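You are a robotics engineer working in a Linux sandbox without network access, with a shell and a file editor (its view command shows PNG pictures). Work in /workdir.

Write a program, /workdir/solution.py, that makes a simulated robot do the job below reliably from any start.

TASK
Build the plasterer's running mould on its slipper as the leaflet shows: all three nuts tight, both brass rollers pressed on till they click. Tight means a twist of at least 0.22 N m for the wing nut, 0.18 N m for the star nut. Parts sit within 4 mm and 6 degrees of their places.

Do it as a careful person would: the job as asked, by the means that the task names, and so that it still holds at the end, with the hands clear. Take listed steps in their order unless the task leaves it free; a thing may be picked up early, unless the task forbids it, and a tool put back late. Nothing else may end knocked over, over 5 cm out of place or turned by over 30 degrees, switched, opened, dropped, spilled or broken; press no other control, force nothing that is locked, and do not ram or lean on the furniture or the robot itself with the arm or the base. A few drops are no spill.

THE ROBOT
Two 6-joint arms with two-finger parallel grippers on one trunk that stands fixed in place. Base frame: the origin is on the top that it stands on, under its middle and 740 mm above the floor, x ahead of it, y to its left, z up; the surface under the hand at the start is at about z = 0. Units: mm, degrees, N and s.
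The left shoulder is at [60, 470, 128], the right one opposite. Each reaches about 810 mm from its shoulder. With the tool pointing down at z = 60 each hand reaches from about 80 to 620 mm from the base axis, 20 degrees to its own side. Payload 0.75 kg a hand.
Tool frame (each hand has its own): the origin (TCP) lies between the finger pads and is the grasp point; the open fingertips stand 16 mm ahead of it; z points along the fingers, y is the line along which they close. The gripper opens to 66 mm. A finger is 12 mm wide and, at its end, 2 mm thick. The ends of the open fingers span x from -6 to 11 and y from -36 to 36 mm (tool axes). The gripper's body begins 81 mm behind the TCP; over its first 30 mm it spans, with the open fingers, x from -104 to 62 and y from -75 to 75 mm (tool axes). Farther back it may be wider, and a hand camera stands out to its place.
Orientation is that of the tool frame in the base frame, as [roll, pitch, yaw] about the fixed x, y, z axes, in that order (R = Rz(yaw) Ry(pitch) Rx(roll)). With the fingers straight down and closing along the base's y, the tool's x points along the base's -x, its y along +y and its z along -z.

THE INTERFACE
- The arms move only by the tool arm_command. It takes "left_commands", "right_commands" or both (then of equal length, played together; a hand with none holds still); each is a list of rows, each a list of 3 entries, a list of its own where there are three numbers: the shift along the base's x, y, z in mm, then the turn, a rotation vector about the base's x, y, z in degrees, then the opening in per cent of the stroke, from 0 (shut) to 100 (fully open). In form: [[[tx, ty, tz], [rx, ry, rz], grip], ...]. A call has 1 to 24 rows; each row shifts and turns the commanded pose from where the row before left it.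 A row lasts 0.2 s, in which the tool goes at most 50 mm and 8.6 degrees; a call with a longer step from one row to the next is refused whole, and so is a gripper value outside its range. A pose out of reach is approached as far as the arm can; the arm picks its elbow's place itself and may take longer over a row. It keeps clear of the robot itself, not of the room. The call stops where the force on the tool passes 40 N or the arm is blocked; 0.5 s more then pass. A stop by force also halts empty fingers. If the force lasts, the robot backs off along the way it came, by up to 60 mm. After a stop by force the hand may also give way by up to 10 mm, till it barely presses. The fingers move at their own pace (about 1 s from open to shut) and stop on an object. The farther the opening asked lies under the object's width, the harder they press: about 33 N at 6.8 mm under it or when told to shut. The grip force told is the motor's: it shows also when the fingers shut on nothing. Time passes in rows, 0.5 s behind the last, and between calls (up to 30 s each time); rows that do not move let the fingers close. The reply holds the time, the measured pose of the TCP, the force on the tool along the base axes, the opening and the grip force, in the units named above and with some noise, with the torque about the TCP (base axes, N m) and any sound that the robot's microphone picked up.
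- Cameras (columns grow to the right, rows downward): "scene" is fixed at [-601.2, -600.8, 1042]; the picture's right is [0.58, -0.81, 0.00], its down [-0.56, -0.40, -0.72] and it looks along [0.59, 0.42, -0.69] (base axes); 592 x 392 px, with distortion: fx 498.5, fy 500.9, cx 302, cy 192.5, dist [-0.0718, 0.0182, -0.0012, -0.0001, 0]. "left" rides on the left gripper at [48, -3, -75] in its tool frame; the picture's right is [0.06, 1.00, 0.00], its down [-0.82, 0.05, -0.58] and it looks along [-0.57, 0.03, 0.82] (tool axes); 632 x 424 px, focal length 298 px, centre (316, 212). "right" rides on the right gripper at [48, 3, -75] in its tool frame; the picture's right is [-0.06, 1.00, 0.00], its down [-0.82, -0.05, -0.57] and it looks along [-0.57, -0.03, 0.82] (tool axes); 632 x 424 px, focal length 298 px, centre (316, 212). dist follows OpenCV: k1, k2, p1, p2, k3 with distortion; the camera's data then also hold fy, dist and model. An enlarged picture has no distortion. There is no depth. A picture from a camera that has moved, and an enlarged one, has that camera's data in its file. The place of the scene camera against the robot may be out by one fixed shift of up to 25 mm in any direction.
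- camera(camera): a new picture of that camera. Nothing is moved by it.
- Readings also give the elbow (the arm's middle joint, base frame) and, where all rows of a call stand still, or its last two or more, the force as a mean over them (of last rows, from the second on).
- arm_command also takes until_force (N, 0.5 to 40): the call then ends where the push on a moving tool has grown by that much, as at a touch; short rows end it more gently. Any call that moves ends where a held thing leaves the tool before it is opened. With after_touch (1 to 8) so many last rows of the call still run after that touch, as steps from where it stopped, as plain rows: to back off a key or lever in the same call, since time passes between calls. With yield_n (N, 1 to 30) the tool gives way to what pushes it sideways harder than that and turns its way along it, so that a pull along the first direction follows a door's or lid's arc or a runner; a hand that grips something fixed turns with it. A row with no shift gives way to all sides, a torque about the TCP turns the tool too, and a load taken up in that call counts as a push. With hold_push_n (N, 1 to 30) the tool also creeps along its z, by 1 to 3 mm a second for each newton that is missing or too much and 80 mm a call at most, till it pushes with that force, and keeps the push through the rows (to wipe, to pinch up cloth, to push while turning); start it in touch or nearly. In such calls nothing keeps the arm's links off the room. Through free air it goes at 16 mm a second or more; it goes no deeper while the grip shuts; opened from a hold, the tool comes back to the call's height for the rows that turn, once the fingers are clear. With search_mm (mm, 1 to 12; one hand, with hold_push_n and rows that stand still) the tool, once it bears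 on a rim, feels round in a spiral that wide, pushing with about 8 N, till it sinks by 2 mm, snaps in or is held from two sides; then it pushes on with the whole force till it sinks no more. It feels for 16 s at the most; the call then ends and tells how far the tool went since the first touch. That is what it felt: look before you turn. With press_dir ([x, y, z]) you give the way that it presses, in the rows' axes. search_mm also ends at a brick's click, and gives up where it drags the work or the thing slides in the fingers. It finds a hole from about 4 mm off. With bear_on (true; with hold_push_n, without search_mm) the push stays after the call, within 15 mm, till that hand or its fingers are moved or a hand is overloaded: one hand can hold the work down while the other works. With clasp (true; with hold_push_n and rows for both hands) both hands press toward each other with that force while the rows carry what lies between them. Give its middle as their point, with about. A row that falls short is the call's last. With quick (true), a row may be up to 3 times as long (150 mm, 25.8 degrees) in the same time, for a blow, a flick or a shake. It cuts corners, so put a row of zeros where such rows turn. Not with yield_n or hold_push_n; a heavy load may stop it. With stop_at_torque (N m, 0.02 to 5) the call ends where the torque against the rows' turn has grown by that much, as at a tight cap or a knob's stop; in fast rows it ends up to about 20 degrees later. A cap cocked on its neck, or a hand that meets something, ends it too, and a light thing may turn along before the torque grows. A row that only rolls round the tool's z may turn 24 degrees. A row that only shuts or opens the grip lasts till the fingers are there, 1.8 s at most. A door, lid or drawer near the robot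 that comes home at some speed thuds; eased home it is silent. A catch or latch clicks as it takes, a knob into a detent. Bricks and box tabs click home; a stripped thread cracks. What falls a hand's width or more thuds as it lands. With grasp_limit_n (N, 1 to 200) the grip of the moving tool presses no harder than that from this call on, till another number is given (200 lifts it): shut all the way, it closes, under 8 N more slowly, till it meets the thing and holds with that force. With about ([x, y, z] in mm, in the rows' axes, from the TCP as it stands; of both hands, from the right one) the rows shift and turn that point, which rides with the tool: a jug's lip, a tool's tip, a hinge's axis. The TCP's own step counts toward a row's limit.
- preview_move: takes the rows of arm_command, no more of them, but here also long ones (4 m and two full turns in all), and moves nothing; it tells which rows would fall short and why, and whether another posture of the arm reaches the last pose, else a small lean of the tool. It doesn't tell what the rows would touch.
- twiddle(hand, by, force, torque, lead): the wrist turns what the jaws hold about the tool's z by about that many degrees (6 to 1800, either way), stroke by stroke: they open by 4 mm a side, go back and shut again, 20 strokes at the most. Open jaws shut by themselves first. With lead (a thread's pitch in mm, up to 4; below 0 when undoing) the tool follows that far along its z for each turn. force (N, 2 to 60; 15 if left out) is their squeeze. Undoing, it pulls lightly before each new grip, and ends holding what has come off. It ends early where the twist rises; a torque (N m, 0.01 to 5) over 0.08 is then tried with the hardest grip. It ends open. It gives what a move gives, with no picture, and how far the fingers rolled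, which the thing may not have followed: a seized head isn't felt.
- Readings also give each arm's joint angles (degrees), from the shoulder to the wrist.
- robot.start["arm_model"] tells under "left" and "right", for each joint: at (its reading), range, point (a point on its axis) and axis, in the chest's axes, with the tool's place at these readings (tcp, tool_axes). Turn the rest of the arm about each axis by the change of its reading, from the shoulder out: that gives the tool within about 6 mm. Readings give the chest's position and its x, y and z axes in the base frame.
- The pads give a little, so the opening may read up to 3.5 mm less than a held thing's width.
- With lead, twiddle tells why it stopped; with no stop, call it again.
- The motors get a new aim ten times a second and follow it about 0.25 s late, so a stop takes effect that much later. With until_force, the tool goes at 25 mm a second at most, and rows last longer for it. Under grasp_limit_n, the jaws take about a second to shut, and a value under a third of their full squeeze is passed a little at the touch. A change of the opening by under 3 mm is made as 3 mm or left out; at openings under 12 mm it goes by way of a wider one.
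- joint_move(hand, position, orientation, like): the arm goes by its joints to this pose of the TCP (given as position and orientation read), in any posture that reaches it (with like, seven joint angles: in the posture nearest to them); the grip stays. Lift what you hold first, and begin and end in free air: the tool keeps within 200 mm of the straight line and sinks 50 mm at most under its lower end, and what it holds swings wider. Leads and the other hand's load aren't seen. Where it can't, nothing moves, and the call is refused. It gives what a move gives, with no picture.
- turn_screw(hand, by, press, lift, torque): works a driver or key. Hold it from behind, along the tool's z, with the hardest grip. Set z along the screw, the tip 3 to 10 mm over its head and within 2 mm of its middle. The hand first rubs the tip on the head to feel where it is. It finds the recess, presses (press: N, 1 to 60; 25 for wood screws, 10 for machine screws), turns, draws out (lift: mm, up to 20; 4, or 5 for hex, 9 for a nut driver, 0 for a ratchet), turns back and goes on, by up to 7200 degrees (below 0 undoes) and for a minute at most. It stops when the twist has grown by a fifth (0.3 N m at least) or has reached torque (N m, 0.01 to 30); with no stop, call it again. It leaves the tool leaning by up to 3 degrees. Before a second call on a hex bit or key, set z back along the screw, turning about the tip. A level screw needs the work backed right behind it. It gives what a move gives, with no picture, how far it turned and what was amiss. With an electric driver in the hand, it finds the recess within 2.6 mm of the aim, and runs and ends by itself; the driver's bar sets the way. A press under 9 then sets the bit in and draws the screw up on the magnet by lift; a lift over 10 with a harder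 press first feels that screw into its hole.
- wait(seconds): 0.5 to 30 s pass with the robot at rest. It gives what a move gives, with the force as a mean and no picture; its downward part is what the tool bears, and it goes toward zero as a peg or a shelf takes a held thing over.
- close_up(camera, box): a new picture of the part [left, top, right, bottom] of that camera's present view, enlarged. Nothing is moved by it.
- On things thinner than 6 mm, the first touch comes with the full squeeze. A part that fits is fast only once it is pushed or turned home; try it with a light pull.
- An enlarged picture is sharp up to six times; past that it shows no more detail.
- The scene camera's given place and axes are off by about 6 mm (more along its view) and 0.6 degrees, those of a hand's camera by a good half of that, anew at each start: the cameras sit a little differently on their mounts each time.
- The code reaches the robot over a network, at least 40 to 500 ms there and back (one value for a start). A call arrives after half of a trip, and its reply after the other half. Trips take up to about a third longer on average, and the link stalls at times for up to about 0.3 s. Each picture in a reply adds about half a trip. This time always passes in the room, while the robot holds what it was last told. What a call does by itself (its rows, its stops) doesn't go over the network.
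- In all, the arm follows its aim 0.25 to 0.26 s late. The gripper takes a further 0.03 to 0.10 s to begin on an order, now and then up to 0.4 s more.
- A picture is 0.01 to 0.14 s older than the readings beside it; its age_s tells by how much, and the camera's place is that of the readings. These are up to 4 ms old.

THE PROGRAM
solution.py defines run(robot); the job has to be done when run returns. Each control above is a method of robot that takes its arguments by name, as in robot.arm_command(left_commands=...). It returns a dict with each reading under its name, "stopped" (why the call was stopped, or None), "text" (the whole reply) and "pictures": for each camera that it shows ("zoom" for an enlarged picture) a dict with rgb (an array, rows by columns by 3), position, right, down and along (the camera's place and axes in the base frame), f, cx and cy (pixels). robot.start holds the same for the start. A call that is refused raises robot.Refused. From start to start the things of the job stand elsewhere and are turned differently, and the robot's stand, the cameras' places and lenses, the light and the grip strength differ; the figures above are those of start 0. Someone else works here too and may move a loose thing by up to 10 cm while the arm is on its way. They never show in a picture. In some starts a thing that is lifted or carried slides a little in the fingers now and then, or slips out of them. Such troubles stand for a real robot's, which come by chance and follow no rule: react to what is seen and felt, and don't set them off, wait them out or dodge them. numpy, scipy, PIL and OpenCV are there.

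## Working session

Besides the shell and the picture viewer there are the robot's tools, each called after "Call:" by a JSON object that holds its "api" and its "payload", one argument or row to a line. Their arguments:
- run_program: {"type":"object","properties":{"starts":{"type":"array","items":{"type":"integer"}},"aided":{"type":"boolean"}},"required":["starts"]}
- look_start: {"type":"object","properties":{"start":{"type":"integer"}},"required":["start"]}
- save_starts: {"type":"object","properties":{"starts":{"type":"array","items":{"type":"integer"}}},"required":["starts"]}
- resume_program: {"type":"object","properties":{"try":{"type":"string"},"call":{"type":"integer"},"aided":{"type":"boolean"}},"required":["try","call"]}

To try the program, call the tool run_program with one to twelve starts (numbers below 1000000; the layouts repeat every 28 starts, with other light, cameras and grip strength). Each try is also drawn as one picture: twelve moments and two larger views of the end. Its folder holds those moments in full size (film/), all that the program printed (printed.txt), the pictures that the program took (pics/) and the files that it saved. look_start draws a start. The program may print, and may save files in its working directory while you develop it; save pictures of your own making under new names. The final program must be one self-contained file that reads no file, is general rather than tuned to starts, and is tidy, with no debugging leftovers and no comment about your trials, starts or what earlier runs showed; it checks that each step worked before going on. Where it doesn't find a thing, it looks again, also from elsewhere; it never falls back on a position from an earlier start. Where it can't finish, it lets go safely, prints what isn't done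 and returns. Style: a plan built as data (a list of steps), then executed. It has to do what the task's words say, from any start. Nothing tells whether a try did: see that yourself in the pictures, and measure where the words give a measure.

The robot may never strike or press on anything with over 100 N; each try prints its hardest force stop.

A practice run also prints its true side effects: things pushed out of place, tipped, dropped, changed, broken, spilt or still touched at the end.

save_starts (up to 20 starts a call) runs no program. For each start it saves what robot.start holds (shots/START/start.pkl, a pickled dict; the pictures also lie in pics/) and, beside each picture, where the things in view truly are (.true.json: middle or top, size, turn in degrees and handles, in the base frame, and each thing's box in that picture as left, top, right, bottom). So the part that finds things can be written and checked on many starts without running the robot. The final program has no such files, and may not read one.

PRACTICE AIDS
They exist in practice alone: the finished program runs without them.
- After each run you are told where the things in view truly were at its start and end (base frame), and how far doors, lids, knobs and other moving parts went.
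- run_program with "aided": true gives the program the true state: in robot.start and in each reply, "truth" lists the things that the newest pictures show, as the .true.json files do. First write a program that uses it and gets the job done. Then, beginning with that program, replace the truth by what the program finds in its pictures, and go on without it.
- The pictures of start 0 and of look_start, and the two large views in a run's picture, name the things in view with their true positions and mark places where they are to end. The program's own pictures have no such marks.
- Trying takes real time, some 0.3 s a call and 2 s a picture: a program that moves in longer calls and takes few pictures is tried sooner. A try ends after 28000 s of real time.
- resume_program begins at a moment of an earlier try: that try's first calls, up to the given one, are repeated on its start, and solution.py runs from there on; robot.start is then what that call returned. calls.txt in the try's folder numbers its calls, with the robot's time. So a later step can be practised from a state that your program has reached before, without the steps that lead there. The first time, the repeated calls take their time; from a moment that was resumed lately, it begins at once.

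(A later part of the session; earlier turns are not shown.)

```bash
cd /workdir && cat src/g_hands.py
```

```text
# ---------------------------------------------------------------- grips

Grip = namedtuple("Grip", "cost pose held width play")
Move = namedtuple("Move", "cost grip opening")
# A part starts to go onto its pin or into its hole at the height of entry, with the point that is its mouth.
WayOn = namedtuple("WayOn", "entry mouth near_enough")
FAIR, FLANGE = 10.0, 123.5


def slid(thing):
    """How far a thing may slide and turn in the fingers: mostly down, and about the line through the pads."""
    return (1.2, 0.7, 5, 6, 6, 6) if thing.name in SYMMETRY else (1.2, 0.7, 5, 1, 6, 1)


def pinch(point, heading, lean, roll=0.0):
    """The tool's pose with the ends of its pads on both sides of a point."""
    axes = downward(heading, lean) @ turn(X * roll)
    return pose(point - axes @ PADS, axes)


def cornered(height, lean):
    """Where the pads have to be for the lowest corner of the fingertips to be at this height."""
    return Z * (height + 5 * np.sqrt(2) * np.cos(np.radians(abs(lean) - 45)))


def grips(point, width, headings, leans, cost=0.0, skews=(0,), rolls=(0,), stays=0.0, shy=0.0):
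    """Grips at a point, or with the fingertips' corner at a height; the pads stay shy of it by so much.
    Closing turns the thing by their skew, and by their roll but for a share that stays."""
    def spot(heading, lean):
        back = turn(Z * heading) @ X * np.sign(lean) * shy
        return back + (cornered(point, lean) if np.isscalar(point) else point)

    return [Grip(cost + (lean / 35) ** 2 + abs(skew) / 20 + abs(roll) / 8, pinch(spot(heading, lean), heading + skew, lean, roll),
                 pinch(spot(heading, lean), heading, lean, stays * roll), width, np.array([0, 0, 0, abs(roll), 0, abs(skew)]) / 2)
            for lean in leans for heading in headings for skew in skews for roll in rolls]


ALL_ROUND, LEANS, STEEP, TILTS = range(0, 360, 10), range(-56, 57, 4), range(-56, 57, 8), (-22, -11, 11, 22)
SLANTED, STRETCHED = np.outer((1, -1), range(28, 57, 4)).ravel(), np.outer((1, -1), np.arange(44, 67, 1.5)).ravel()
ACROSS = [90 + side + off for side in (0, 180) for off in range(-30, 31, 10)]
GRIPS = {kind: sorted(ways, key=first) for kind, ways in {
    "slipper": grips((41.7, 0, 17), 32.6, (90, 270), range(-12, 13, 6)),
    "stock": grips((14, 0, 106), 18, (0, 180), range(-28, 29, 7)),
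    "template": grips((-42.5, -10.75, 137), 2.5, (0, 180), range(-28, 29, 7)),
    "brace": grips((0, 23, 54), 15.8, (90, 270), range(-42, 43, 7)),
    "washer": grips(0.4, 21.5, ALL_ROUND, LEANS) + grips(1.6, 21.5, ALL_ROUND, LEANS, 0.3)
    + [grip for height, cost, rolls in ((5.6, 0.5, (-8, 0, 8)), (5.6, 2.0, (-24, -16, 16, 24)), (3.3, 0.5, (-24, -16, 16, 24)), (3.3, 1.5, (-32, 32)))
       for grip in grips((0, 0, height), 21.5, ALL_ROUND, SLANTED, cost, rolls=rolls, stays=0.8)],
    "wing nut": grips(3.0, 15, ACROSS, LEANS) + grips(3.5, 15, ACROSS, STEEP, rolls=TILTS) + grips((0, 0, 16), 41, (0, 180), LEANS, 0.5)
    + [grip for y in (-15.5, 15.5) for grip in grips((0, y, 17), 3.6, (90, 270), STEEP, 1.5, (-40, -20, 0, 20, 40), (-15, 0, 15))],
    "star nut": grips((0, 0, 22.5), 30, range(30, 360, 60), LEANS, 0, (-20, -10, 0, 10, 20))
    + grips((0, 0, 22.5), 31, ALL_ROUND, STEEP, 1.0, rolls=(0,) + TILTS) + grips(19.0, 31, ALL_ROUND, STRETCHED, 1.5)
    + grips((0, 0, 24), 31, ALL_ROUND, (-28, -20, -14, -8, 8, 14, 20, 28), 4.0, rolls=(-30, -16, -10, -5, 5, 10, 16, 30), shy=6),
    "roller": grips(4.0, 24, ALL_ROUND, LEANS) + grips((0, 0, 12), 24, ALL_ROUND, STEEP, rolls=TILTS)
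    + grips(9.0, 24, ALL_ROUND, STRETCHED, 1.0) + [grip for height, cost, shy in ((10.0, 3.0, 5), (11.0, 6.0, 8), (11.0, 10.0, 11))
                                                   for grip in grips(height, 23, ALL_ROUND, STRETCHED, cost, shy=shy)],
}.items()}
FINE_SKINS = {kind: skin(SHAPES[kind], 2.5) for kind in SYMMETRY}


def righting(kind, *jaws):
    """Grips from all sides that fingers can get to, for jaws of (point, width, (heading, roll) ways to close, cost)."""
    def free(grip):
        points = at(grip.pose, np.vstack([finger_skin(min(grip.width + 7, OPEN)), HAND_SKIN]))
        return kind in SYMMETRY or gaps(points, [(SHAPES[kind], np.eye(4))], 1).min() > 0.5

    return list(filter(free, (
        Grip(cost, T, T, width, np.zeros(6)) for point, width, ways, cost in jaws for heading, roll in ways
        for lean in np.arange(-180, 180, 7.5) for T in [pose(point, downward(heading, lean, roll)) @ pose(-PADS)])))


ALONG_X, ALONG_Y, ALONG_Z = ((90, 0), (270, 0)), ((0, 0), (180, 0)), ((0, 90), (0, -90))
ANY_WAY = [(heading, 0) for heading in range(0, 360, 15)]
RIGHTING = {kind: righting(kind, *jaws) for kind, jaws in {
    "stock": [((26.5, 0, 58), 57.5, ALONG_X, 0.3), ((26.5, 0, 62), 57, ALONG_X, 0), ((12, 0, 133), 6, ALONG_X, 3),
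              ((-46, 0, 113), 22.2, ALONG_Z, 3), ((-46, 0, 8.6), 17.2, ALONG_Z, 3), ((0, 0, -9), 50, ALONG_X, 2)],
    "template": [((11, 2, 125), 30, ALONG_X, 0), ((-42.5, -10.75, 138), 25, ALONG_X, 0), ((11, 2, 124.75), 2.5, ALONG_Z, 1),
                 ((11.5, -10.75, 70), 29, ALONG_X, 2), ((-47, -10.75, 113), 26.5, ALONG_Z, 3)]
    + [((11.5, y, 70), 29, ALONG_X, 4) for y in (-15.4, -6.1)],
    "brace": [((0, 49.25, 22), 13.5, ALONG_Y, 0), ((0, 23, 54), 15.8, ALONG_X, 0), ((0, -35, 6), 28, ALONG_X, 2)]
    + [((x, y, 5.8), 11.6, ALONG_Z, 1.5) for x in (-5, 5) for y in (-45, -28)],
    "wing nut": [((x, 0, 16), 41, ALONG_Y, abs(x) / 4) for x in (-3.5, -2, 0, 2, 3.5)]
    + [((0, 0, 7), 15, [(heading, 0) for heading in ACROSS], 0)] + [((0, y, 17), 3.6, ALONG_X, 1.5) for y in (-15.5, 15.5)],
    "star nut": [((0, 0, 21), 31, ANY_WAY, 0)],
    "roller": [((0, 0, 9), 24, ANY_WAY, 0)],
}.items()}


def slant(axes):
    """How ill it suits the fingers to point and close along these axes (any number of sets) as they take or let go."""
    lean, roll = np.degrees(np.arccos(np.clip(-axes[..., 2, 2], -1, 1))), np.degrees(np.abs(axes[..., 2, 1]))
    return np.where((lean < 63) & (roll < 25), (lean / 35) ** 2 + roll / 8, np.inf)


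def fallen(kind, T):
    return kind in RIGHTING and tilt_of(T) > 20


def grips_between(kind, start, goals):
    """The grips by which to take a thing from a pose to one of some goals, the best first."""
    if not (fallen(kind, start) or fallen(kind, goals[0])):
        return GRIPS[kind]
    poses = np.array([grip.pose for grip in RIGHTING[kind]])
    costs = slant(start @ poses) + slant(np.array(goals)[:, None] @ poses).min(0)
    return sorted((grip._replace(cost=grip.cost + cost) for grip, cost in zip(RIGHTING[kind], costs) if cost < np.inf), key=first)


def laid(kind, spot, axes):
    """The pose in which a thing with these axes rests on a spot of the bench."""
    points = SKINS[kind] @ axes.T
    return pose(spot[:3, 3] - np.r_[(points.min(0) + points.max(0))[:2] / 2, points[:, 2].min()], axes)


def way_up(arm, T):
    """The shift for each mm of height by which a hand comes to a pose and leaves it. Near the robot, it follows its lean."""
    axis, side = T[:3, 2] / T[2, 2], unit(T[:3, 1] * (1, 1, 0))
    return Z if arm.spare(arm.joints(T), OPEN) > 25 else axis - side * (axis @ side)


def span(arm, kind, start, grip):
    """The opening at which the fingers just clear a thing in a pose as they come down to a grip."""
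    if kind not in FINE_SKINS:
        return grip.width + 1
    T = start @ grip.pose
    points = at(start, FINE_SKINS[kind]) - np.multiply.outer((0, 6, 12), way_up(arm, T))[:, None]
    x, y, z = (at(inv(T), np.vstack(points)) - FINGERTIPS).T
    return 2 * (np.abs(y) + 0.1 * z)[(z < 1) & (np.abs(x) < 5.5 - 0.28 * z)].max(initial=grip.width / 2)


def overhang(T, opening, level):
    """How far a tool pose has to rise for the fingers, and by more the hand, to stay above a level."""
    return max(level + 0.3 - at(T, finger_skin(opening))[:, 2].min(), level + 3.5 - at(T, HAND_SKIN)[:, 2].min(), 0.0)


def remembered(method):
    """Has a method of an arm, a tool pose and further values keep its answers till the hands' memo is cleared."""
    def lookup(self, arm, T, *rest):
        key = (method, arm, np.round(T * 20).astype(int).tobytes(), rest)
        if key not in self.memo:
            self.memo[key] = method(self, arm, T, *rest)
        return self.memo[key]
    return lookup


# ---------------------------------------------------------------- taking and putting

class Hands:
    """Taking things and putting them somewhere."""

    def __init__(self, cell):
        self.cell, self.scout, self.failures, self.memo = cell, Scout(cell), [], {}

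    def footing(self, thing, T):
        """The level that the fingers have to stay above for a thing in this pose."""
        tray, level = self.cell.one("tray"), at(T, SKINS[thing.name])[:, 2].min()
        if thing.name == "template" and not fallen(thing.name, T):
            level += FLANGE
        if over(tray, T[:3, 3]):
            return tray.solids[0].high[2]
        return round(level + 1.2 * (level > 100), 1) if level > 4 else 0.0

    def obstacles(self, thing, level):
        """All but a thing itself that stands higher than a level."""
        if (thing, level) not in self.memo:
            bodies = [body.shape for body in self.cell.things if body.known and body is not thing] + [TRUNK]
            kept = [([solid for solid in solids if at(T, solid.corners)[:, 2].max() > level + 2], T) for solids, T in bodies]
            self.memo[thing, level] = [body for body in kept if body[0]]
        return self.memo[thing, level]

    @remembered
    def strain(self, arm, T):
        """How ill a tool pose suits an arm; infinite where it is out of reach. Poses like those that failed count as ill."""
        q = arm.joints(T)
        if joint_room(q) < 0.4 or joint_room(arm.joints(moved(T, way_up(arm, T) * 30))) < 0.2:
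            return np.inf
        failed = sum(3 * np.exp(-(norm(step_of(inv(F) @ T)) / 18) ** 2) for F in self.failures)
        return failed + 1.0 / joint_room(q) + 0.3 * (q[3] / 60) ** 2 + (max(50 - q[2], 0) / 30) ** 2 + 0.2 * (q[5] / 170) ** 2

    @remembered
    def crowding(self, arm, T, opening, thing, level):
        """How narrow it is for the hand to come down to a pose at a thing; infinite if it can't."""
        obstacles, above = self.obstacles(thing, level), at(T, HAND_SKIN)[:, 2].min() - level
        if overhang(T, opening, level) > 0.6 or arm.spare(arm.joints(T), opening) < -9:
            return np.inf
        if gaps(at(T, finger_skin(opening)), obstacles, 1).min() < 0.7:
            return np.inf
        path = [arm.joints(moved(T, shift)) for shift in np.outer((0, 6, 15, 30), way_up(arm, T))]
        fingers, rest, _ = self.cell.room(arm, path, obstacles, opening, within=16, floor=-16)
        return 3 / fingers + 12 / rest + (max(12 - above, 0) / 4) ** 2 if fingers > 0.7 and rest > 4 else np.inf

    @remembered
    def hindrance(self, arm, T, opening):
        """How near the robot's own check comes to keeping the hand from a pose; infinite if it does."""
        if arm.spare(arm.joints(T), opening) > 25:
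            return 0.0
        if abs(arm.opening - opening) > 5:
            arm.set_grip(opening)
        inwards = T[:3, 1] * np.sign(T[:3, 1] @ arm.inwards(T))
        T = moved(T, inwards * (opening - arm.opening) / 2)
        for rise, margin, cost in ((0, 1, np.inf), (22, 3, np.inf), (0, 3, 6.0), (0, 5.5, 2.5), (0, 8, 0.8)):
            if not self.cell.reaches(arm, moved(T, way_up(arm, T) * rise), margin):
                return cost
        return 0.0

    @remembered
    def ending(self, arm, T, width, thing, level):
        """How ill it suits to let go of a thing at this tool pose, or as much higher as the fingers need."""
        cost = self.strain(arm, T)
        rise = overhang(T, width + 8, level) if cost < np.inf else np.inf
        if rise > (8 if level else 15) or arm.spare(arm.joints(T), width + 8) < 16:
            return np.inf
        return cost + rise / 4 + self.crowding(arm, moved(T, Z * rise), width + 8, thing, level)

    def best_move(self, arm, thing, start, goals, bound=np.inf):
        """The best way for an arm to take a thing from a pose to one of the goals at less than a cost, or None."""
        here, there, best = self.footing(thing, start), self.footing(thing, goals[0]), None
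        in_reach = all(norm(T[:3, 3] - arm.shoulder) < 800 for T in (start, goals[0]))
        for grip in grips_between(thing.name, start, goals) if in_reach else ():
            if grip.cost + 2.2 >= bound:
                break
            T, ways = start @ grip.pose, []
            cost = grip.cost + self.strain(arm, T)
            for slack in (4, 8, 13) if cost + 2.1 < bound else ():
                opening = min(span(arm, thing.name, start, grip) + slack, OPEN)
                crowding = self.crowding(arm, T, opening, thing, here)
                if crowding == np.inf:
                    break
                ways.append(Move(cost + 4 / slack + crowding, grip, opening))
            if ways and min(way.cost for way in ways) + 0.9 < bound:
                more = min(self.ending(arm, goal @ grip.held, grip.width, thing, there) for goal in goals)
                for way in ways:
                    hindrance = self.hindrance(arm, T, way.opening) if way.cost + more < bound else 0.0
                    if way.cost + more + hindrance < bound:
                        best = way._replace(cost=way.cost + more + hindrance)
                        bound = best.cost
                    if hindrance > 0:
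                        break
        return best

    def choose(self, arm, things, goals, limit=np.inf):
        """The best way within a limit of cost to take one of the things to one of the goals: (thing, move) or None."""
        best = None
        for thing in sorted(things, key=lambda thing: -thing.pose[0, 3]):
            move = self.best_move(arm, thing, thing.pose, goals, limit)
            if move:
                best, limit = (thing, move), move.cost
        return best

    def watch(self, arm, thing, *others):
        """Look at a thing, first in the whole view with all round it and then enlarged."""
        cell, self.memo = self.cell, {}
        slacks = {thing: slid(thing) if thing is arm.load else NUDGED}
        seen = cell.look(arm, [*others, thing], slacks=slacks)[thing]
        points = at(thing.pose, SKINS[thing.name])
        if cell.frame(arm, points) is not None:
            seen = cell.look(arm, [thing], points, slacks)[thing]
        return seen

    def confirm(self, arm, thing, *others):
        """Make sure that a thing is about where it should be, if need be from other sides."""
        for attempt in range(3):
            if self.watch(arm, thing, *others):
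                return
            here = unit(thing.pose[:3, 3] - arm.camera.pose[:3, 3])
            if attempt == 2 or not self.cell.go_and_see(arm, at(thing.pose, SKINS[thing.name][::20]), 170, liking=lambda ray: -ray @ here):
                raise Trouble("the %s isn't where it should be" % thing.name, thing)

    def approach(self, arm, thing, local, opening):
        """Bring the hand to 2 mm above a tool pose in a thing's frame, looking at the thing on the way."""
        cell, way = self.cell, way_up(arm, thing.pose @ local)
        hover = max(at(thing.pose, SKINS[thing.name])[:, 2].max() + 14 - at(thing.pose @ local, PADS)[2], 25)
        self.failures.append(thing.pose @ local)
        arm.set_grip(opening or 18)
        cell.travel(arm, moved(thing.pose @ local, way * hover))
        arm.pause()
        seen = self.watch(arm, thing, *cell.landmarks(thing))
        if not seen:
            raise Trouble("the %s isn't where it was" % thing.name, thing)
        if not opening:
            arm.set_grip(0)
        if self.crowding(arm, thing.pose @ local, max(opening - 4, 0), thing, self.footing(thing, thing.pose)) == np.inf:
            raise Trouble("there is too little room at the %s" % thing.name)
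        arm.settle(moved(thing.pose @ local, way * (hover - 4)), 1.5)
        arm.line(moved(thing.pose @ local, way * 4))
        cell.look(arm, [thing], at(thing.pose, SKINS[thing.name]))
        arm.settle(moved(thing.pose @ local, way * 2), 1.0, tries=3)

    def take(self, arm, thing, move):
        grip = move.grip
        self.cell.park(self.cell.other(arm))
        self.approach(arm, thing, grip.pose, move.opening)
        arm.line(thing.pose @ grip.pose, free=False)
        if self.footing(thing, thing.pose) > 100:
            arm.settle(thing.pose @ grip.pose, 0.6, tries=3)
        off = step_of(inv(arm.pose) @ thing.pose @ grip.pose)
        log('   off', off, arm.short)
        leeway = (move.opening - span(arm, thing.name, thing.pose, grip)) / 2 + 1
        if abs(off[1]) > leeway or norm(off[:3]) > (3.5 if thing.name == "washer" else 6):
            raise Trouble("the fingers don't get round the %s" % thing.name)
        thing.upset = thing.name != "slipper"
        arm.set_grip(0)
        widest = grip.width + (1.5 if thing.name == "wing nut" else 4.5)
        if not max(grip.width - 4.5, 0.3 * grip.width) < arm.opening < widest:
            raise Trouble("the fingers missed the %s" % thing.name, thing)
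        self.failures.pop()
        held = arm.pose @ nudge(off * (1, 0, 1, 0, 1, 0)) @ inv(grip.held)
        thing.put(arm, held, grip.play + (0.8, 0.4, 0.8, 1, 1.2, 2), arm.pose @ pose(PADS))
        thing.loosen((0, 0, 0, 0, 0, 6 * (thing.name in SYMMETRY)))
        arm.load, arm.clamp = thing, arm.opening

    @staticmethod
    def lift(arm, height, plumb=8.0):
        """Rise by a height, the first of it straight up."""
        start, way = arm.pose, way_up(arm, arm.pose)
        if way is not Z:
            arm.line(moved(start, Z * plumb))
        arm.line(moved(start, Z * plumb + way * (height - plumb)))

    def grab(self, arm, thing, move):
        """Take a thing, lift it clear, and see how it lies in the fingers."""
        self.take(arm, thing, move)
        self.lift(arm, *{"stock": (40, 25), "template": (25, 20)}.get(thing.name, [30]))
        seen = self.watch(arm, thing)
        log('in hand', thing.name, seen, arm.opening, step_of(inv(move.grip.held) @ inv(thing.local)))

    @staticmethod
    def tool_for(arm, T):
        """The tool's pose that brings its load to this pose."""
        return T @ inv(arm.load.local)

    def cramped(self, arm, goal):
        """Whether the hand can't bring its load to a goal, as that now lies in the fingers."""
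        T, level = self.tool_for(arm, goal), self.footing(arm.load, goal)
        rise = overhang(T, arm.clamp + 8, level)
        q = arm.joints(moved(T, Z * rise))
        fingers, rest, _ = self.cell.room(arm, [q], self.obstacles(arm.load, level), arm.clamp + 4, within=8, floor=-2)
        return rise > (11 if level else 19) or joint_room(q) < -0.2 or fingers < -0.5 or rest < 3

    def landing(self, arm, goals):
        """The goal that suits the load best as it lies in the hand."""
        def cost(goal):
            T = self.tool_for(arm, goal)
            return min(self.ending(arm, T, arm.clamp, arm.load, self.footing(arm.load, goal)), 50) + min(self.strain(arm, T), 50) / 100

        self.memo = {}
        for goal in sorted(goals, key=cost):
            if not self.cramped(arm, goal):
                return goal
        raise Trouble("there is no room to put the %s down" % arm.load.name)

    def let_go(self, arm, parent, T, spreads):
        """Open the fingers, note the load as resting in that pose, and rise clear of it."""
        thing, arm.load = arm.load, None
        arm.set_grip(min(arm.opening + 9, OPEN))
        thing.put(parent, T, spreads, pose(T[:3, 3]))
        rising = at(arm.pose, finger_skin(arm.opening)) + np.multiply.outer(range(0, 100, 6), Z)[:, None]
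        if thing.name not in SYMMETRY and gaps(np.vstack(rising), [thing.shape], 1).min() < -1.5:
            arm.line(arm.pose @ pose(-Z * 50))
        tips = at(arm.pose, finger_skin(arm.opening))[:, 2].min()
        self.lift(arm, max(at(T, SKINS[thing.name])[:, 2].max() + 16 - tips, 20))

    def lower(self, arm, goal, entry):
        """Let the load down in short, light steps; gives how far above the goal it stopped."""
        thing = arm.load
        for step in (4, 4, 6, 7, 7, 7, 7, 7):
            before = thing.pose[2, 3] - goal[2, 3]
            arm.line(self.tool_for(arm, moved(goal, Z * max(min(before, entry) - step, -1.5))), 6, free=False)
            height = thing.pose[2, 3] - goal[2, 3]
            log('   lower', step_of(inv(goal) @ thing.pose))
            if height < 0.7 or before - height < 1.0:
                break
        return height

    def sighting(self, arm, T, target):
        """A tool pose near this one from which the hand's camera sees some points past its load."""
        cell, thing = self.cell, arm.load
        obstacles, load = cell.around(arm, thing), at(thing.local, SKINS[thing.name])
        rated = []
        for heading in range(0, 360, 30):
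            for far in (0, 12, 24):
                near = moved(T, turn(Z * heading) @ X * far)
                eye, q = at(near, arm.camera.local[:3, 3]), arm.joints(near)
                depth = cast(obstacles + [(arm.fingers.solids, near), (thing.solids, near @ thing.local)], eye, unit(target - eye))[0]
                hidden = (depth < np.linalg.norm(target - eye, axis=1) - 6).mean()
                if joint_room(q) > 0.5:
                    rated.append((hidden + far / 100, len(rated), near, q))
        for _, _, near, q in sorted(rated):
            if cell.room(arm, [q], obstacles, load=load).min() > 7:
                return near
        return T

    def put(self, arm, parent, goals, way_on=WayOn(0.0, (0, 0, 0), 3.5)):
        """Bring the load to one of the goals, on a thing or on the bench, and let go of it there; gives its pose on that."""
        cell, thing, (entry, mouth, near_enough) = self.cell, arm.load, way_on
        local = self.landing(arm, goals) if parent is None else inv(parent.pose) @ self.landing(arm, goals)

        def goal(height=0.0):
            return moved(local if parent is None else parent.pose @ local, Z * height)

        def ring():
            return at(goal(entry), np.array(mouth) + [(x, y, 0) for x in (-7, 0, 7) for y in (-7, 0, 7)])

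        def look(things, enlarged=True):
            points = np.vstack([at(thing.pose, SKINS[thing.name]), ring()]) if enlarged else None
            seen, self.memo = cell.look(arm, things, points, {thing: slid(thing), parent: NUDGED}), {}
            if self.cramped(arm, goal()):
                raise Trouble("the %s lies badly in the fingers" % thing.name)
            return seen

        near = [body for body in cell.things if parent is not None and (
            body is parent or body.parent is parent and norm(body.pose[:3, 3] - goal()[:3, 3]) < 150)]
        rise = overhang(self.tool_for(arm, goal()), arm.clamp + 8, self.footing(thing, goal()))
        entry = max(entry, rise)
        cell.travel(arm, self.sighting(arm, self.tool_for(arm, goal(entry + 15)), ring()))
        arm.pause()
        seen = [look(near + [thing], enlarged) for enlarged in (False, True)]
        if near and not any(result[body] for result in seen for body in near):
            raise Trouble("the %s isn't where it was" % parent.name, parent)
        arm.line(self.tool_for(arm, goal(entry + 7)))
        for deeper in (0, 0, 1.7, -1.7, 3.4, -3.4):
            look([thing] + near)
            aside = deeper * unit((thing.pose - arm.camera.pose)[:3, 3] * (1, 1, 0))
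            arm.settle(self.tool_for(arm, moved(goal(entry + 3), aside)), 0.6 if entry > rise else 1.0, at(thing.local, mouth))
            log('   aligned', deeper, step_of(inv(goal()) @ thing.pose))
            if self.lower(arm, moved(goal(rise), aside), entry - rise) < near_enough:
                self.let_go(arm, parent, goal(), (0.4, 0.4, 1.5, 0.5, 0.5, 1.5) if entry > rise else (1, 1, 0.1, 0.1, 0.1, 2))
                return local
            arm.line(self.tool_for(arm, goal(entry + 5)))
            thing.loosen(np.multiply(slid(thing), 0.3), arm.pivot())
        raise Trouble("the %s doesn't go on" % thing.name)

    @staticmethod
    def creep(arm, T):
        """Go to a pose in short steps that sink little, so as to press only lightly on what the fingers rest on."""
        sink = 2.5
        for left in range(int(norm((T - arm.pose)[:3, 3]) / 3.5) + 1, 0, -1):
            step = blend(arm.pose, T, 1 / left)
            reply = arm.line(moved(step, Z * max(arm.pose[2, 3] - sink - step[2, 3], 0)), 5, free=False)
            sink = np.interp(reply[arm.side + "_force"][2], (4, 12), (2.5, -1))

    def strokes(self, arm, washer, points, headings):
        """The hand's ways of drawing a corner of the shut fingertips along some points at a washer: (cost, tool poses)."""
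        level = self.footing(washer, washer.pose)
        ways = [(grip, [pose(point) @ grip.pose for point in points]) for grip in grips(0, 0, headings, (-52, -45, -38, 38, 45, 52))]
        return [(4 * grip.cost + sum(self.strain(arm, T) + self.crowding(arm, T, 0, washer, level) for T in path), path) for grip, path in ways]

    def stroke(self, arm, washer, ways):
        """Move a washer by the best of some ways of (cost, tool poses, its pose after); False if none will do."""
        for cost, path, end in sorted(ways, key=first)[:12]:
            if cost < np.inf and all(self.hindrance(arm, T, 0) < np.inf for T in path):
                log('drag', at(path[0], FINGERTIPS), at(path[-1], FINGERTIPS), end[:3, 3], cost, 0, step_of(path[0]))
                before = at(washer.pose, Z * 5)
                self.cell.park(self.cell.other(arm))
                self.approach(arm, washer, inv(washer.pose) @ moved(path[0], Z * 2), 0)
                shift = (at(washer.pose, Z * 5) - before) * (1, 1, 0)
                for T in path:
                    self.creep(arm, moved(T, shift))
                self.lift(arm, 30)
                slope = tilt_of(end) / 6
                washer.put(None, moved(end, shift), (2, 2, 0.1 + slope / 3, 0.1 + slope, 0.1 + slope, 2))
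                self.confirm(arm, washer, *self.cell.landmarks(washer))
                return True
        return False

    def unseat(self, arm, washer):
        """Tip a washer off its peg, away from the shoulder, by pressing on its rim."""
        top, ways = at(washer.pose, Z * 5), []
        obstacles = self.obstacles(washer, self.footing(washer, washer.pose))
        for heading in range(0, 360, 15):
            ray = turn(Z * heading) @ X
            end = self.scout.stances(washer, np.array([[*(top + 15 * ray)[:2], 0, 0]]))[0]
            if ray @ arm.inwards(end) < -0.8 and gaps(at(end, [0 * Z]) + 6 * ray, obstacles, 12).min() > 9:
                points = [top + far * ray - Z * deep for far, deep in ((11, 2), (14, 4), (18, 7))]
                ways += [(cost + abs(skew) / 10 - 2 * ray[0] + (20 / max(arm.spare(arm.joints(path[0]), 0), 1)), path, end)
                         for skew in (-30, -20, -10, 0, 10, 20, 30)
                         for cost, path in self.strokes(arm, washer, points, (heading + skew - 90, heading + skew + 90))]
        return self.stroke(arm, washer, ways)

    def drag(self, arm, washer, goals):
        """Draw a washer that can't be pinched into the open, with a corner of the shut fingertips in its hole."""
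        level, hole = self.footing(washer, washer.pose), at(washer.pose, Z * 5)
        obstacles = self.obstacles(washer, level)
        start = np.r_[hole[:2], level + 2.5]
        if hole[2] > level + 13:
            return self.unseat(arm, washer)

        def gap(a, b):
            return gaps(np.linspace(a, b, 15), obstacles, 40).min()

        rays = [turn(Z * heading) @ X for heading in range(0, 360, 15)]
        turns = [start + ray * far for ray in rays for far in (7, 14, 24) if gap(start, start + ray * far) > min(gap(start, start), 11.5) - 0.3]
        ways = [(via, via + ray * far) for via in turns if gap(via, via) > 12 for ray in rays[::2] for far in (10, 25, 40)]
        ways = [(via, end) for via, end in ways if gap(via, end) > 12
                and all(self.footing(washer, pose(end * (1, 1, 0) + 11 * ray)) == level for ray in rays[::6])]
        ways.sort(key=lambda way: (norm(way[0] - start) + norm(way[1] - way[0])) / 6 - min(gap(way[1], way[1]), 32) - way[1][0] / 8)
        tried = []
        for via, end in ways:
            if len(tried) < 8 and all(norm(end - other) > 10 for other in tried):
                tried.append(end)
                points = [hole - Z * 3, start + unit(via - start) * 6 - Z * 0.5, via - Z * 0.5, end - Z * 0.5]
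                rest = pose(end - Z * 2.5)
                if self.best_move(arm, washer, rest, goals, FAIR) and self.stroke(
                        arm, washer, [(*way, rest) for way in self.strokes(arm, washer, points, ALL_ROUND)]):
                    return True
        return False
```

```bash
cd /workdir && cat src/j_job.py
```

```text
# ---------------------------------------------------------------- the job

Thread = namedtuple("Thread", "bottom pitch height ahead opening torque")
STOCK_TOP, ROLLER_HOME, HOLD = 146.5, 24.3, 12.0
THREADS = {"wing nut": Thread(bottom=39.0, pitch=1.25, height=20.5, ahead=66, opening=52, torque=0.5),
           "star nut": Thread(bottom=148.0, pitch=1.25, height=33.0, ahead=90, opening=46, torque=0.4)}
WAYS_ON = {"stock": WayOn(18.0, (0, 0, -18), 4.0), "brace": WayOn(31.0, (0, -41, 0), 4.0), "washer": WayOn(19.0, (0, 0, 0), 10.0),
           "wing nut": WayOn(6.5, (0, 0, 0), 3.5), "template": WayOn(16.5, (12, 0, FLANGE), 5.0),
           "star nut": WayOn(7.0, (0, 0, 0), 4.0), "roller": WayOn(8.5, (0, 0, 0), 5.0)}


def seat_of(kind, sign):
    """Where a part goes on the slipper, on its left (+1) or right (-1); for a nut, where its thread takes."""
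    return flat(*{"stock": (0, 0, 22), "brace": (42, 65.8 * sign, 22, 90 + 90 * sign), "washer": (42, 107 * sign, 34),
                  "wing nut": (42, 107 * sign, 46.5), "template": (0, 0, 22), "star nut": (12, 0, 155),
                  "roller": (-50, 115 * sign, 26)}[kind])


class Job(Hands):
    """The steps that the plan is made of."""

    def __init__(self, cell):
        super().__init__(cell)
        self.slipper, self.fitted = cell.one("slipper"), {}

    def loose(self, kind):
        """The parts of a kind that aren't fitted yet."""
        self.scout.find([kind])
        things = [thing for thing in self.cell.all(kind) if thing.known and thing not in self.fitted.values()]
        if not things:
            raise Trouble("the %s can't be found" % kind)
        return things

    def goals(self, kind, arm):
        seat = self.slipper.pose @ seat_of(kind, arm.sign)
        return [seat @ flat(0, 0, 0, a) for a in ALL_ROUND] if kind in SYMMETRY else [seat]

    def free_spots(self, thing, arm):
        """Spots of the bench in this arm's reach with room for a thing, the handiest first."""
        others = [body.shape for body in self.cell.things if body.known and body is not thing]
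        bench = np.array([(x, y * arm.sign, 0.0) for x in range(200, 381, 30) for y in range(200, 381, 30)])
        bench = bench[gaps(bench, others, 100) > min(40 + np.ptp(SKINS[thing.name], axis=0).max() / 2, 95)]
        return [pose(spot) for spot in sorted(bench, key=lambda spot: np.hypot(spot[0] - 280, abs(spot[1]) - 260))]

    def rests(self, thing, arm):
        """Where to put a thing down for this arm: in its holder, on the work, which both arms reach, or on the bench; (parent, pose)."""
        if thing.name in HOLDERS:
            holder = self.cell.one(HOLDERS[thing.name][0])
            return [(holder, holder.pose)]
        spots = [(self.slipper, self.slipper.pose @ flat(-10, 76 * arm.sign, 22))]
        if thing.name in SYMMETRY and ("stock", 1) in self.fitted:
            spots = [(self.slipper, self.slipper.pose @ flat(42, 0, STOCK_TOP))]
        spots = [spot for spot in spots if not any(norm((body.pose - spot[1])[:3, 3]) < 20 for body in self.cell.things)]
        return spots + [(None, spot) for spot in self.free_spots(thing, arm)[:2]]

    def store(self, arm, parent, poses):
        """Put the load down in one of some poses where it can wait."""
        kind = arm.load.name
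        self.put(arm, parent, poses, *[WAYS_ON[kind]] * (kind in HOLDERS and parent is not None))

    def move_to(self, porters, things, parent, poses, limit):
        """Have one of some arms put one of the things down in one of the poses; gives that thing."""
        for porter in porters:
            chosen = self.choose(porter, things, poses, limit)
            if chosen:
                log('shift', porter.side, chosen[0].name, poses[0][:3, 3], 'cost', chosen[1].cost, step_of(chosen[1].grip.pose), chosen[1].opening)
                self.grab(porter, *chosen)
                self.store(porter, parent, poses)
                self.confirm(porter, chosen[0], *self.cell.landmarks(chosen[0]))
                return chosen[0]
        return None

    def pass_on(self, arm, things, goals, limit):
        """Have either arm put one of the things where this arm can bring it to one of the goals from."""
        period = SYMMETRY.get(things[0].name, 360)
        for parent, spot in self.rests(things[0], arm):
            rated = {heading: self.best_move(arm, things[0], spot @ flat(0, 0, 0, heading), goals, FAIR)
                     for heading in range(0, period, {"brace": 180, "stock": 360, "template": 360}.get(things[0].name, 30))}
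            rated = {heading: move.cost for heading, move in rated.items() if move}
            poses = [spot @ flat(0, 0, 0, a) for heading, cost in rated.items() if cost < min(rated.values()) + 0.6
                     for a in range(heading, 360, period)]
            if poses and self.move_to((arm, self.cell.other(arm)), things, parent, poses, limit):
                return True
        return False

    def open_up(self, things, limit):
        """Bring one of some things that are hard to get at into the open: upright, or else so that it can be stood up."""
        for thing, arm in product(things, self.cell.arms):
            for spot in self.free_spots(thing, arm)[:2] if thing.pose[1, 3] * arm.sign > -150 else ():
                poses = [laid(thing.name, spot, turn(Z * a)) for a in ALL_ROUND]
                if thing.name in HOLDERS:
                    poses = [T for _, T in self.rests(thing, arm)]
                elif self.move_to([arm], [thing], None, poses, limit) or thing.name == "washer" and self.drag(arm, thing, poses):
                    return True
                lying = self.lying(arm, thing, spot, poses) if fallen(thing.name, thing.pose) else None
                if lying and self.move_to([arm], [thing], None, lying, limit):
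                    return True
        return False

    def lying(self, arm, thing, spot, goals):
        """Poses for a fallen thing to lie in on a spot, from which an arm can bring it to one of some goals."""
        kind = thing.name
        lie = max((lie for lie in LIES[kind] if abs(lie[2, 2]) < 0.2), key=lambda lie: lie[2] @ thing.pose[2, :3])
        moves = {a: self.best_move(arm, thing, laid(kind, spot, turn(Z * a) @ lie), goals, 1.5 * FAIR) for a in range(0, 360, 30)}
        least = min((move.cost for move in moves.values() if move), default=0)
        return [laid(kind, spot, turn(Z * a) @ lie @ turn(Z * spin)) for a, move in moves.items() if move and move.cost < least + 2
                for spin in range(0, 360, 30 if kind in ("roller", "star nut") else 360)]

    def neighbours(self, things, within):
        """The other loose parts that lie close to some things, the closest first."""
        middles = np.array([at(thing.pose, SKINS[thing.name].mean(0)) for thing in things])
        away = {body: gaps(middles, [body.shape], within).min() for body in self.cell.things
                if body.name in LOOSE and body.known and body.parent is None and body not in things}
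        return sorted((body for body in away if away[body] < within), key=away.get)

    def within_reach(self, kind, arm):
        """Shift parts of a kind about till this arm can bring one to its place; gives it and the move."""
        for _ in range(7):
            things, goals, self.memo = self.loose(kind), self.goals(kind, arm), {}
            for limit, within in ((FAIR, 70), (np.inf, 140)):
                chosen = self.choose(arm, things, goals, limit)
                if chosen:
                    return chosen
                if self.pass_on(arm, things, goals, limit) or self.open_up(things + self.neighbours(things, within), limit):
                    break
            else:
                break
        raise Trouble("the %s hand can't get at the %s" % (arm.side, kind))

    def touch(self, arm, spot, force):
        """Bear down with the shut fingertips at a tool pose in the slipper's frame."""
        cell, slipper = self.cell, self.slipper
        arm.set_grip(0)
        cell.travel(arm, moved(slipper.pose @ spot, Z * 22))
        arm.pause()
        if self.watch(arm, slipper) is False:
            raise Trouble("the slipper isn't where it was", slipper)
        arm.settle(moved(slipper.pose @ spot, Z * 4), 1.0, FINGERTIPS)
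        arm.line(moved(slipper.pose @ spot, -Z * 1.5), free=False)
        return arm.bear(-Z * force)

    def window(self, arm, nut, T, opening):
        """The longest run of readings through which the last joint turns the open hand clear of everything."""
        q, obstacles = arm.joints(T), self.cell.around(arm, nut)
        rooms = {roll: self.cell.room(arm, [np.r_[q[:5], roll]], obstacles, opening, within=10) for roll in range(-168, 169, 3)}
        for margin in (6, 5, 4, 3):
            runs = groupby(rooms, key=lambda roll: (rooms[roll][:2] > (1, margin)).all())
            run = max((list(rolls) for clear, rolls in runs if clear), key=len, default=[0])
            if run[-1] - run[0] > SYMMETRY[nut.name] + 4:
                return run[0], run[-1]
        raise Trouble("there is no room to turn the %s" % nut.name)

    # ---- the steps

    def survey(self, kind, arm):
        self.scout.survey()

    def centre(self, kind, arm):
        """Draw the slipper to where each arm reaches its own half and both reach the middle."""
        cell, slipper = self.cell, self.slipper
        others = [body.shape for body in cell.things if body.known and body is not slipper] + [TRUNK]
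        rated = []
        for x in range(196, 217, 4):
            for y in range(-20, 17, 4):
                for heading in (-6, -3, 0, 3, 6):
                    goal = flat(x, y, 0, heading)
                    points = np.vstack([at(blend(slipper.pose, goal, share), SKINS[kind][::3]) for share in (0.5, 1)])
                    cost = ((x - 208) / 8) ** 2 + ((y + 3) / 10) ** 2 + (heading / 4) ** 2
                    rated.append((cost + (16 - gaps(points, others, 16).min()) ** 2 / 12, len(rated), goal))
        goal = min(rated)[2]
        log('centre', step_of(goal), min(rated)[0])
        off = step_of(inv(goal) @ slipper.pose)
        if norm(off[:2]) < 6 and abs(off[5]) < 3:
            return
        for hand in (arm, cell.other(arm)):
            chosen = self.choose(hand, [slipper], [goal])
            if chosen:
                break
        else:
            raise Trouble("neither hand can get at the slipper")
        self.take(hand, *chosen)
        for lead in (0, 0.7):
            short = (goal - slipper.pose)[:3, 3].clip(-12, 12) * (1, 1, 0)
            hand.line(self.tool_for(hand, moved(goal, lead * short)), pace=8, free=False)
            hand.pause()
            slipper.loosen((1, 1, 0.3, 0.3, 0.3, 4))
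            cell.look(hand, [slipper])
        self.let_go(hand, None, flat(*slipper.pose[:2, 3], 0, heading_of(slipper.pose)), (2, 2, 0.1, 0.05, 0.05, 2))
        self.lift(hand, 40)
        self.confirm(hand, slipper)
        log('slipper', step_of(slipper.pose))
        if norm(step_of(inv(goal) @ slipper.pose)[[0, 1, 5]] / (8, 10, 5)) > 1:
            raise Trouble("the slipper isn't in the middle")

    def hand_over(self, kind, arm):
        """Put a part where this arm can take it, unless one is there already."""
        self.within_reach(kind, arm)

    def fit(self, kind, arm):
        """Put a part in its place on this arm's side."""
        slipper = self.slipper
        if arm.load is None:
            thing, move = self.within_reach(kind, arm)
            log('move', kind, 'cost', move.cost, step_of(move.grip.pose), move.opening)
            self.grab(arm, thing, move)
        thing = arm.load
        local = self.put(arm, slipper, self.goals(kind, arm), WAYS_ON[kind])
        slipper.loosen((0.5, 0.5, 0, 0, 0, 0.3))
        self.confirm(arm, thing, slipper)
        off = step_of(inv(local) @ thing.local)
        log('seated', kind, off)
        if norm(off[:2]) > 3.2 or abs(off[2]) > (4.5 if kind in SYMMETRY else 3) or norm(off[3:5]) > 5:
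            raise Trouble("the %s doesn't sit right" % kind)
        play = flat(*off[:2] * (kind == "washer"), 0, off[5] * (kind in THREADS))
        thing.put(slipper, slipper.pose @ local @ play, (0.3, 0.3, 0.3, 0.2, 0.2, 0.5))
        self.fitted[kind, arm.sign] = thing

    def tighten(self, kind, arm):
        """Screw a nut down stroke by stroke and draw it tight, while the other hand holds the slipper."""
        cell, slipper, helper = self.cell, self.slipper, self.cell.other(arm)
        nut, thread = self.fitted[kind, arm.sign], THREADS[kind]
        self.touch(helper, flat(-12, 105 * helper.sign, 22) @ pinch(cornered(0, 25), 90 * helper.sign, 25), HOLD)

        def grip(height):
            return slipper.pose @ pose(np.r_[nut.local[:2, 3], height + thread.height], downward(heading_of(nut.local) + thread.ahead))

        def start():
            T = grip(nut.local[2, 3])
            roll = arm.joints(T)[5]
            return T @ flat(0, 0, 0, least + (roll - least) % SYMMETRY[kind] - roll)

        least, most = self.window(arm, nut, grip(thread.bottom), thread.opening)
        log('window', least, most)
        arm.set_grip(thread.opening)
        cell.travel(arm, moved(start(), Z * 25))
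        arm.pause()
        self.watch(arm, nut, slipper)
        arm.settle(moved(start(), Z * 15), 1.0)
        snug, twist = False, 0.0
        for stroke in range(30):
            arm.settle(start(), 1.2, tries=3)
            arm.bear(0 * Z)
            arm.set_grip(0)
            before = arm.q[5]
            log('stroke', stroke, 'grip', arm.opening, 'q6 %.0f' % before, 'nut', nut.local[:3, 3], 'S', step_of(slipper.pose)[[0, 1, 5]])
            if not snug and arm.roll(most - arm.q[5], 12, stop_at_torque=0.12)["stopped"]:
                snug = True
                helper.bear(-Z * HOLD)
            if snug:
                arm.bear(-4 * Z)
            while snug and twist < thread.torque and arm.q[5] < most:
                arm.roll(4)
                twist = arm.pause(2)[arm.side + "_torque"][2]
                log('   q6 %.0f twist %.2f' % (arm.q[5], twist), arm.opening)
            turned = arm.q[5] - before
            nut.local = moved(nut.local @ flat(0, 0, 0, -turned), -Z * thread.pitch * turned / 360)
            nut.loosen((0, 0, 0.2, 0, 0, 5 + 10 * snug))
            slipper.loosen((0.7, 0.7, 0, 0, 0, 0.3))
            arm.bear(0 * Z)
            arm.set_grip(thread.opening)
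            if twist >= thread.torque:
                break
            arm.roll(arm.joints(start())[5] - arm.q[5])
            cell.look(arm, [slipper, nut], at(nut.pose, SKINS[kind]), {slipper: NUDGED, nut: (0, 0, 1, 0, 0, 25)})
            snug = snug and twist > 0.1
            if abs(arm.joints(start())[5] - arm.q[5]) > 20:
                arm.roll(arm.joints(start())[5] - arm.q[5])
        self.lift(arm, 35)
        self.lift(helper, 35)
        nut.loosen((0, 0, 1, 0, 0, 0))
        self.watch(arm, nut, slipper)
        log('tight', kind, twist, nut.local[:3, 3])
        if twist < thread.torque or nut.local[2, 3] > thread.bottom + 2.5:
            raise Trouble("the %s isn't tight" % kind)

    def press(self, kind, arm):
        """Press a roller home on its pin with the fingertips."""
        roller, slipper = self.fitted[kind, arm.sign], self.slipper
        top = flat(*roller.local[:2, 3], roller.local[2, 3] + 18)
        rated = [(grip.cost + self.strain(arm, T) + self.crowding(arm, T, 0, roller, 22), k, top @ grip.pose)
                 for k, grip in enumerate(grips(0, 0, range(0, 360, 30), (-10, -5, 0, 5, 10)))
                 for T in [slipper.pose @ top @ grip.pose]]
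        log('press', min(rated)[:2])
        heard = self.touch(arm, min(rated)[2], 4)["text"]
        for force in (8, 12, 16, 20, 25, 30):
            if "snap" not in heard and "click" not in heard:
                heard = arm.bear(-Z * force)["text"] + arm.pause(2)["text"]
                log('  force', force, at(inv(slipper.pose) @ arm.pose, FINGERTIPS), "snap" in heard)
        self.lift(arm, 30)
        roller.loosen((0, 0, 3, 0, 0, 0))
        self.confirm(arm, roller, slipper)
        log('pressed', step_of(roller.local))
        if "snap" not in heard and "click" not in heard and roller.local[2, 3] > ROLLER_HOME:
            raise Trouble("the roller doesn't click home")

    def clear(self, kind, arm):
        """Take both hands away from the work."""
        for hand in (arm, self.cell.other(arm)):
            self.cell.park(hand)

    # ---- when a step fails

    def recover(self, lost, keep):
        """Ease off, rise clear and look for what was lost. A load is put down unless it is to be kept."""
        for thing in lost:
            self.scout.lose(thing)
        for arm in self.cell.arms:
            if arm.pose[2, 3] < 230:
                arm.bear(0 * Z)
                if arm.load is self.slipper:
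                    self.let_go(arm, None, self.slipper.pose, NUDGED)
                if arm.load is None and arm.grip == 0 and arm.opening > 1:
                    arm.set_grip(min(arm.opening + 9, OPEN))
                self.lift(arm, max(110 - arm.pose[2, 3], 35))
        self.scout.find({thing.name for thing in lost})
        for arm in self.cell.arms:
            if arm.load is not None and not keep(arm):
                self.set_down(arm)

    def set_down(self, arm):
        """Put the load back in its holder, or else on the bench, as upright as the hand can bring it."""
        thing, hanging = arm.load, downward(0) @ arm.load.local[:3, :3]
        righted = unit(np.cross(hanging[:, 2], Z)) * tilt_of(hanging)
        places = [(holder, [T]) for holder, T in self.rests(thing, arm) if thing.name in HOLDERS]
        places += [(None, [laid(thing.name, spot, turn(Z * a) @ turn(share * righted) @ hanging)
                           for spot in self.free_spots(thing, arm)[:4] for a in ALL_ROUND[::2]]) for share in (1, 0.7, 0.4, 0)]
        for place in places:
            try:
                self.store(arm, *place)
                break
            except Trouble:
                if arm.load is None or place is places[-1]:
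                    raise
        self.scout.lose(thing)

    def attempt(self, action, kind, side):
        """Do a step of the plan, trying again after a trouble; tells whether it got done."""
        arm, lost = getattr(self.cell, side), None
        for tries in range(10):
            self.memo = {}
            try:
                if lost is not None:
                    self.recover(lost, lambda hand: action == "fit" and hand is arm and tries % 2)
                if action != "survey":
                    self.loose("slipper")
                getattr(self, action)(kind, arm)
                return True
            except (Trouble, self.cell.robot.Refused) as trouble:
                print("%s %s (%s): %s" % (action, kind, side, trouble))
                log('TROUBLE', trouble)
                lost = getattr(trouble, "lost", ())
        for last in (lambda: self.recover(lost, lambda hand: False), lambda: self.clear(kind, arm)):
            try:
                last()
            except (Trouble, self.cell.robot.Refused) as trouble:
                print("while stopping:", trouble)
        return False


PLAN = [
    ("survey", "things", "left"),
    ("centre", "slipper", "left"),
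    ("hand_over", "brace", "left"),
    ("fit", "stock", "left"),
    ("fit", "brace", "right"),
    ("fit", "brace", "left"),
    ("fit", "washer", "right"),
    ("fit", "washer", "left"),
    ("fit", "wing nut", "right"),
    ("tighten", "wing nut", "right"),
    ("fit", "wing nut", "left"),
    ("tighten", "wing nut", "left"),
    ("fit", "template", "left"),
    ("fit", "star nut", "left"),
    ("tighten", "star nut", "left"),
    ("fit", "roller", "left"),
    ("press", "roller", "left"),
    ("fit", "roller", "right"),
    ("press", "roller", "right"),
    ("clear", "hands", "right"),
]


def run(robot):
    job = Job(Cell(robot))
    for done, step in enumerate(PLAN):
        if not job.attempt(*step):
            print("Not done:", "; ".join("%s %s (%s)" % left for left in PLAN[done:]))
            return
    print("The running mould is built.")
```

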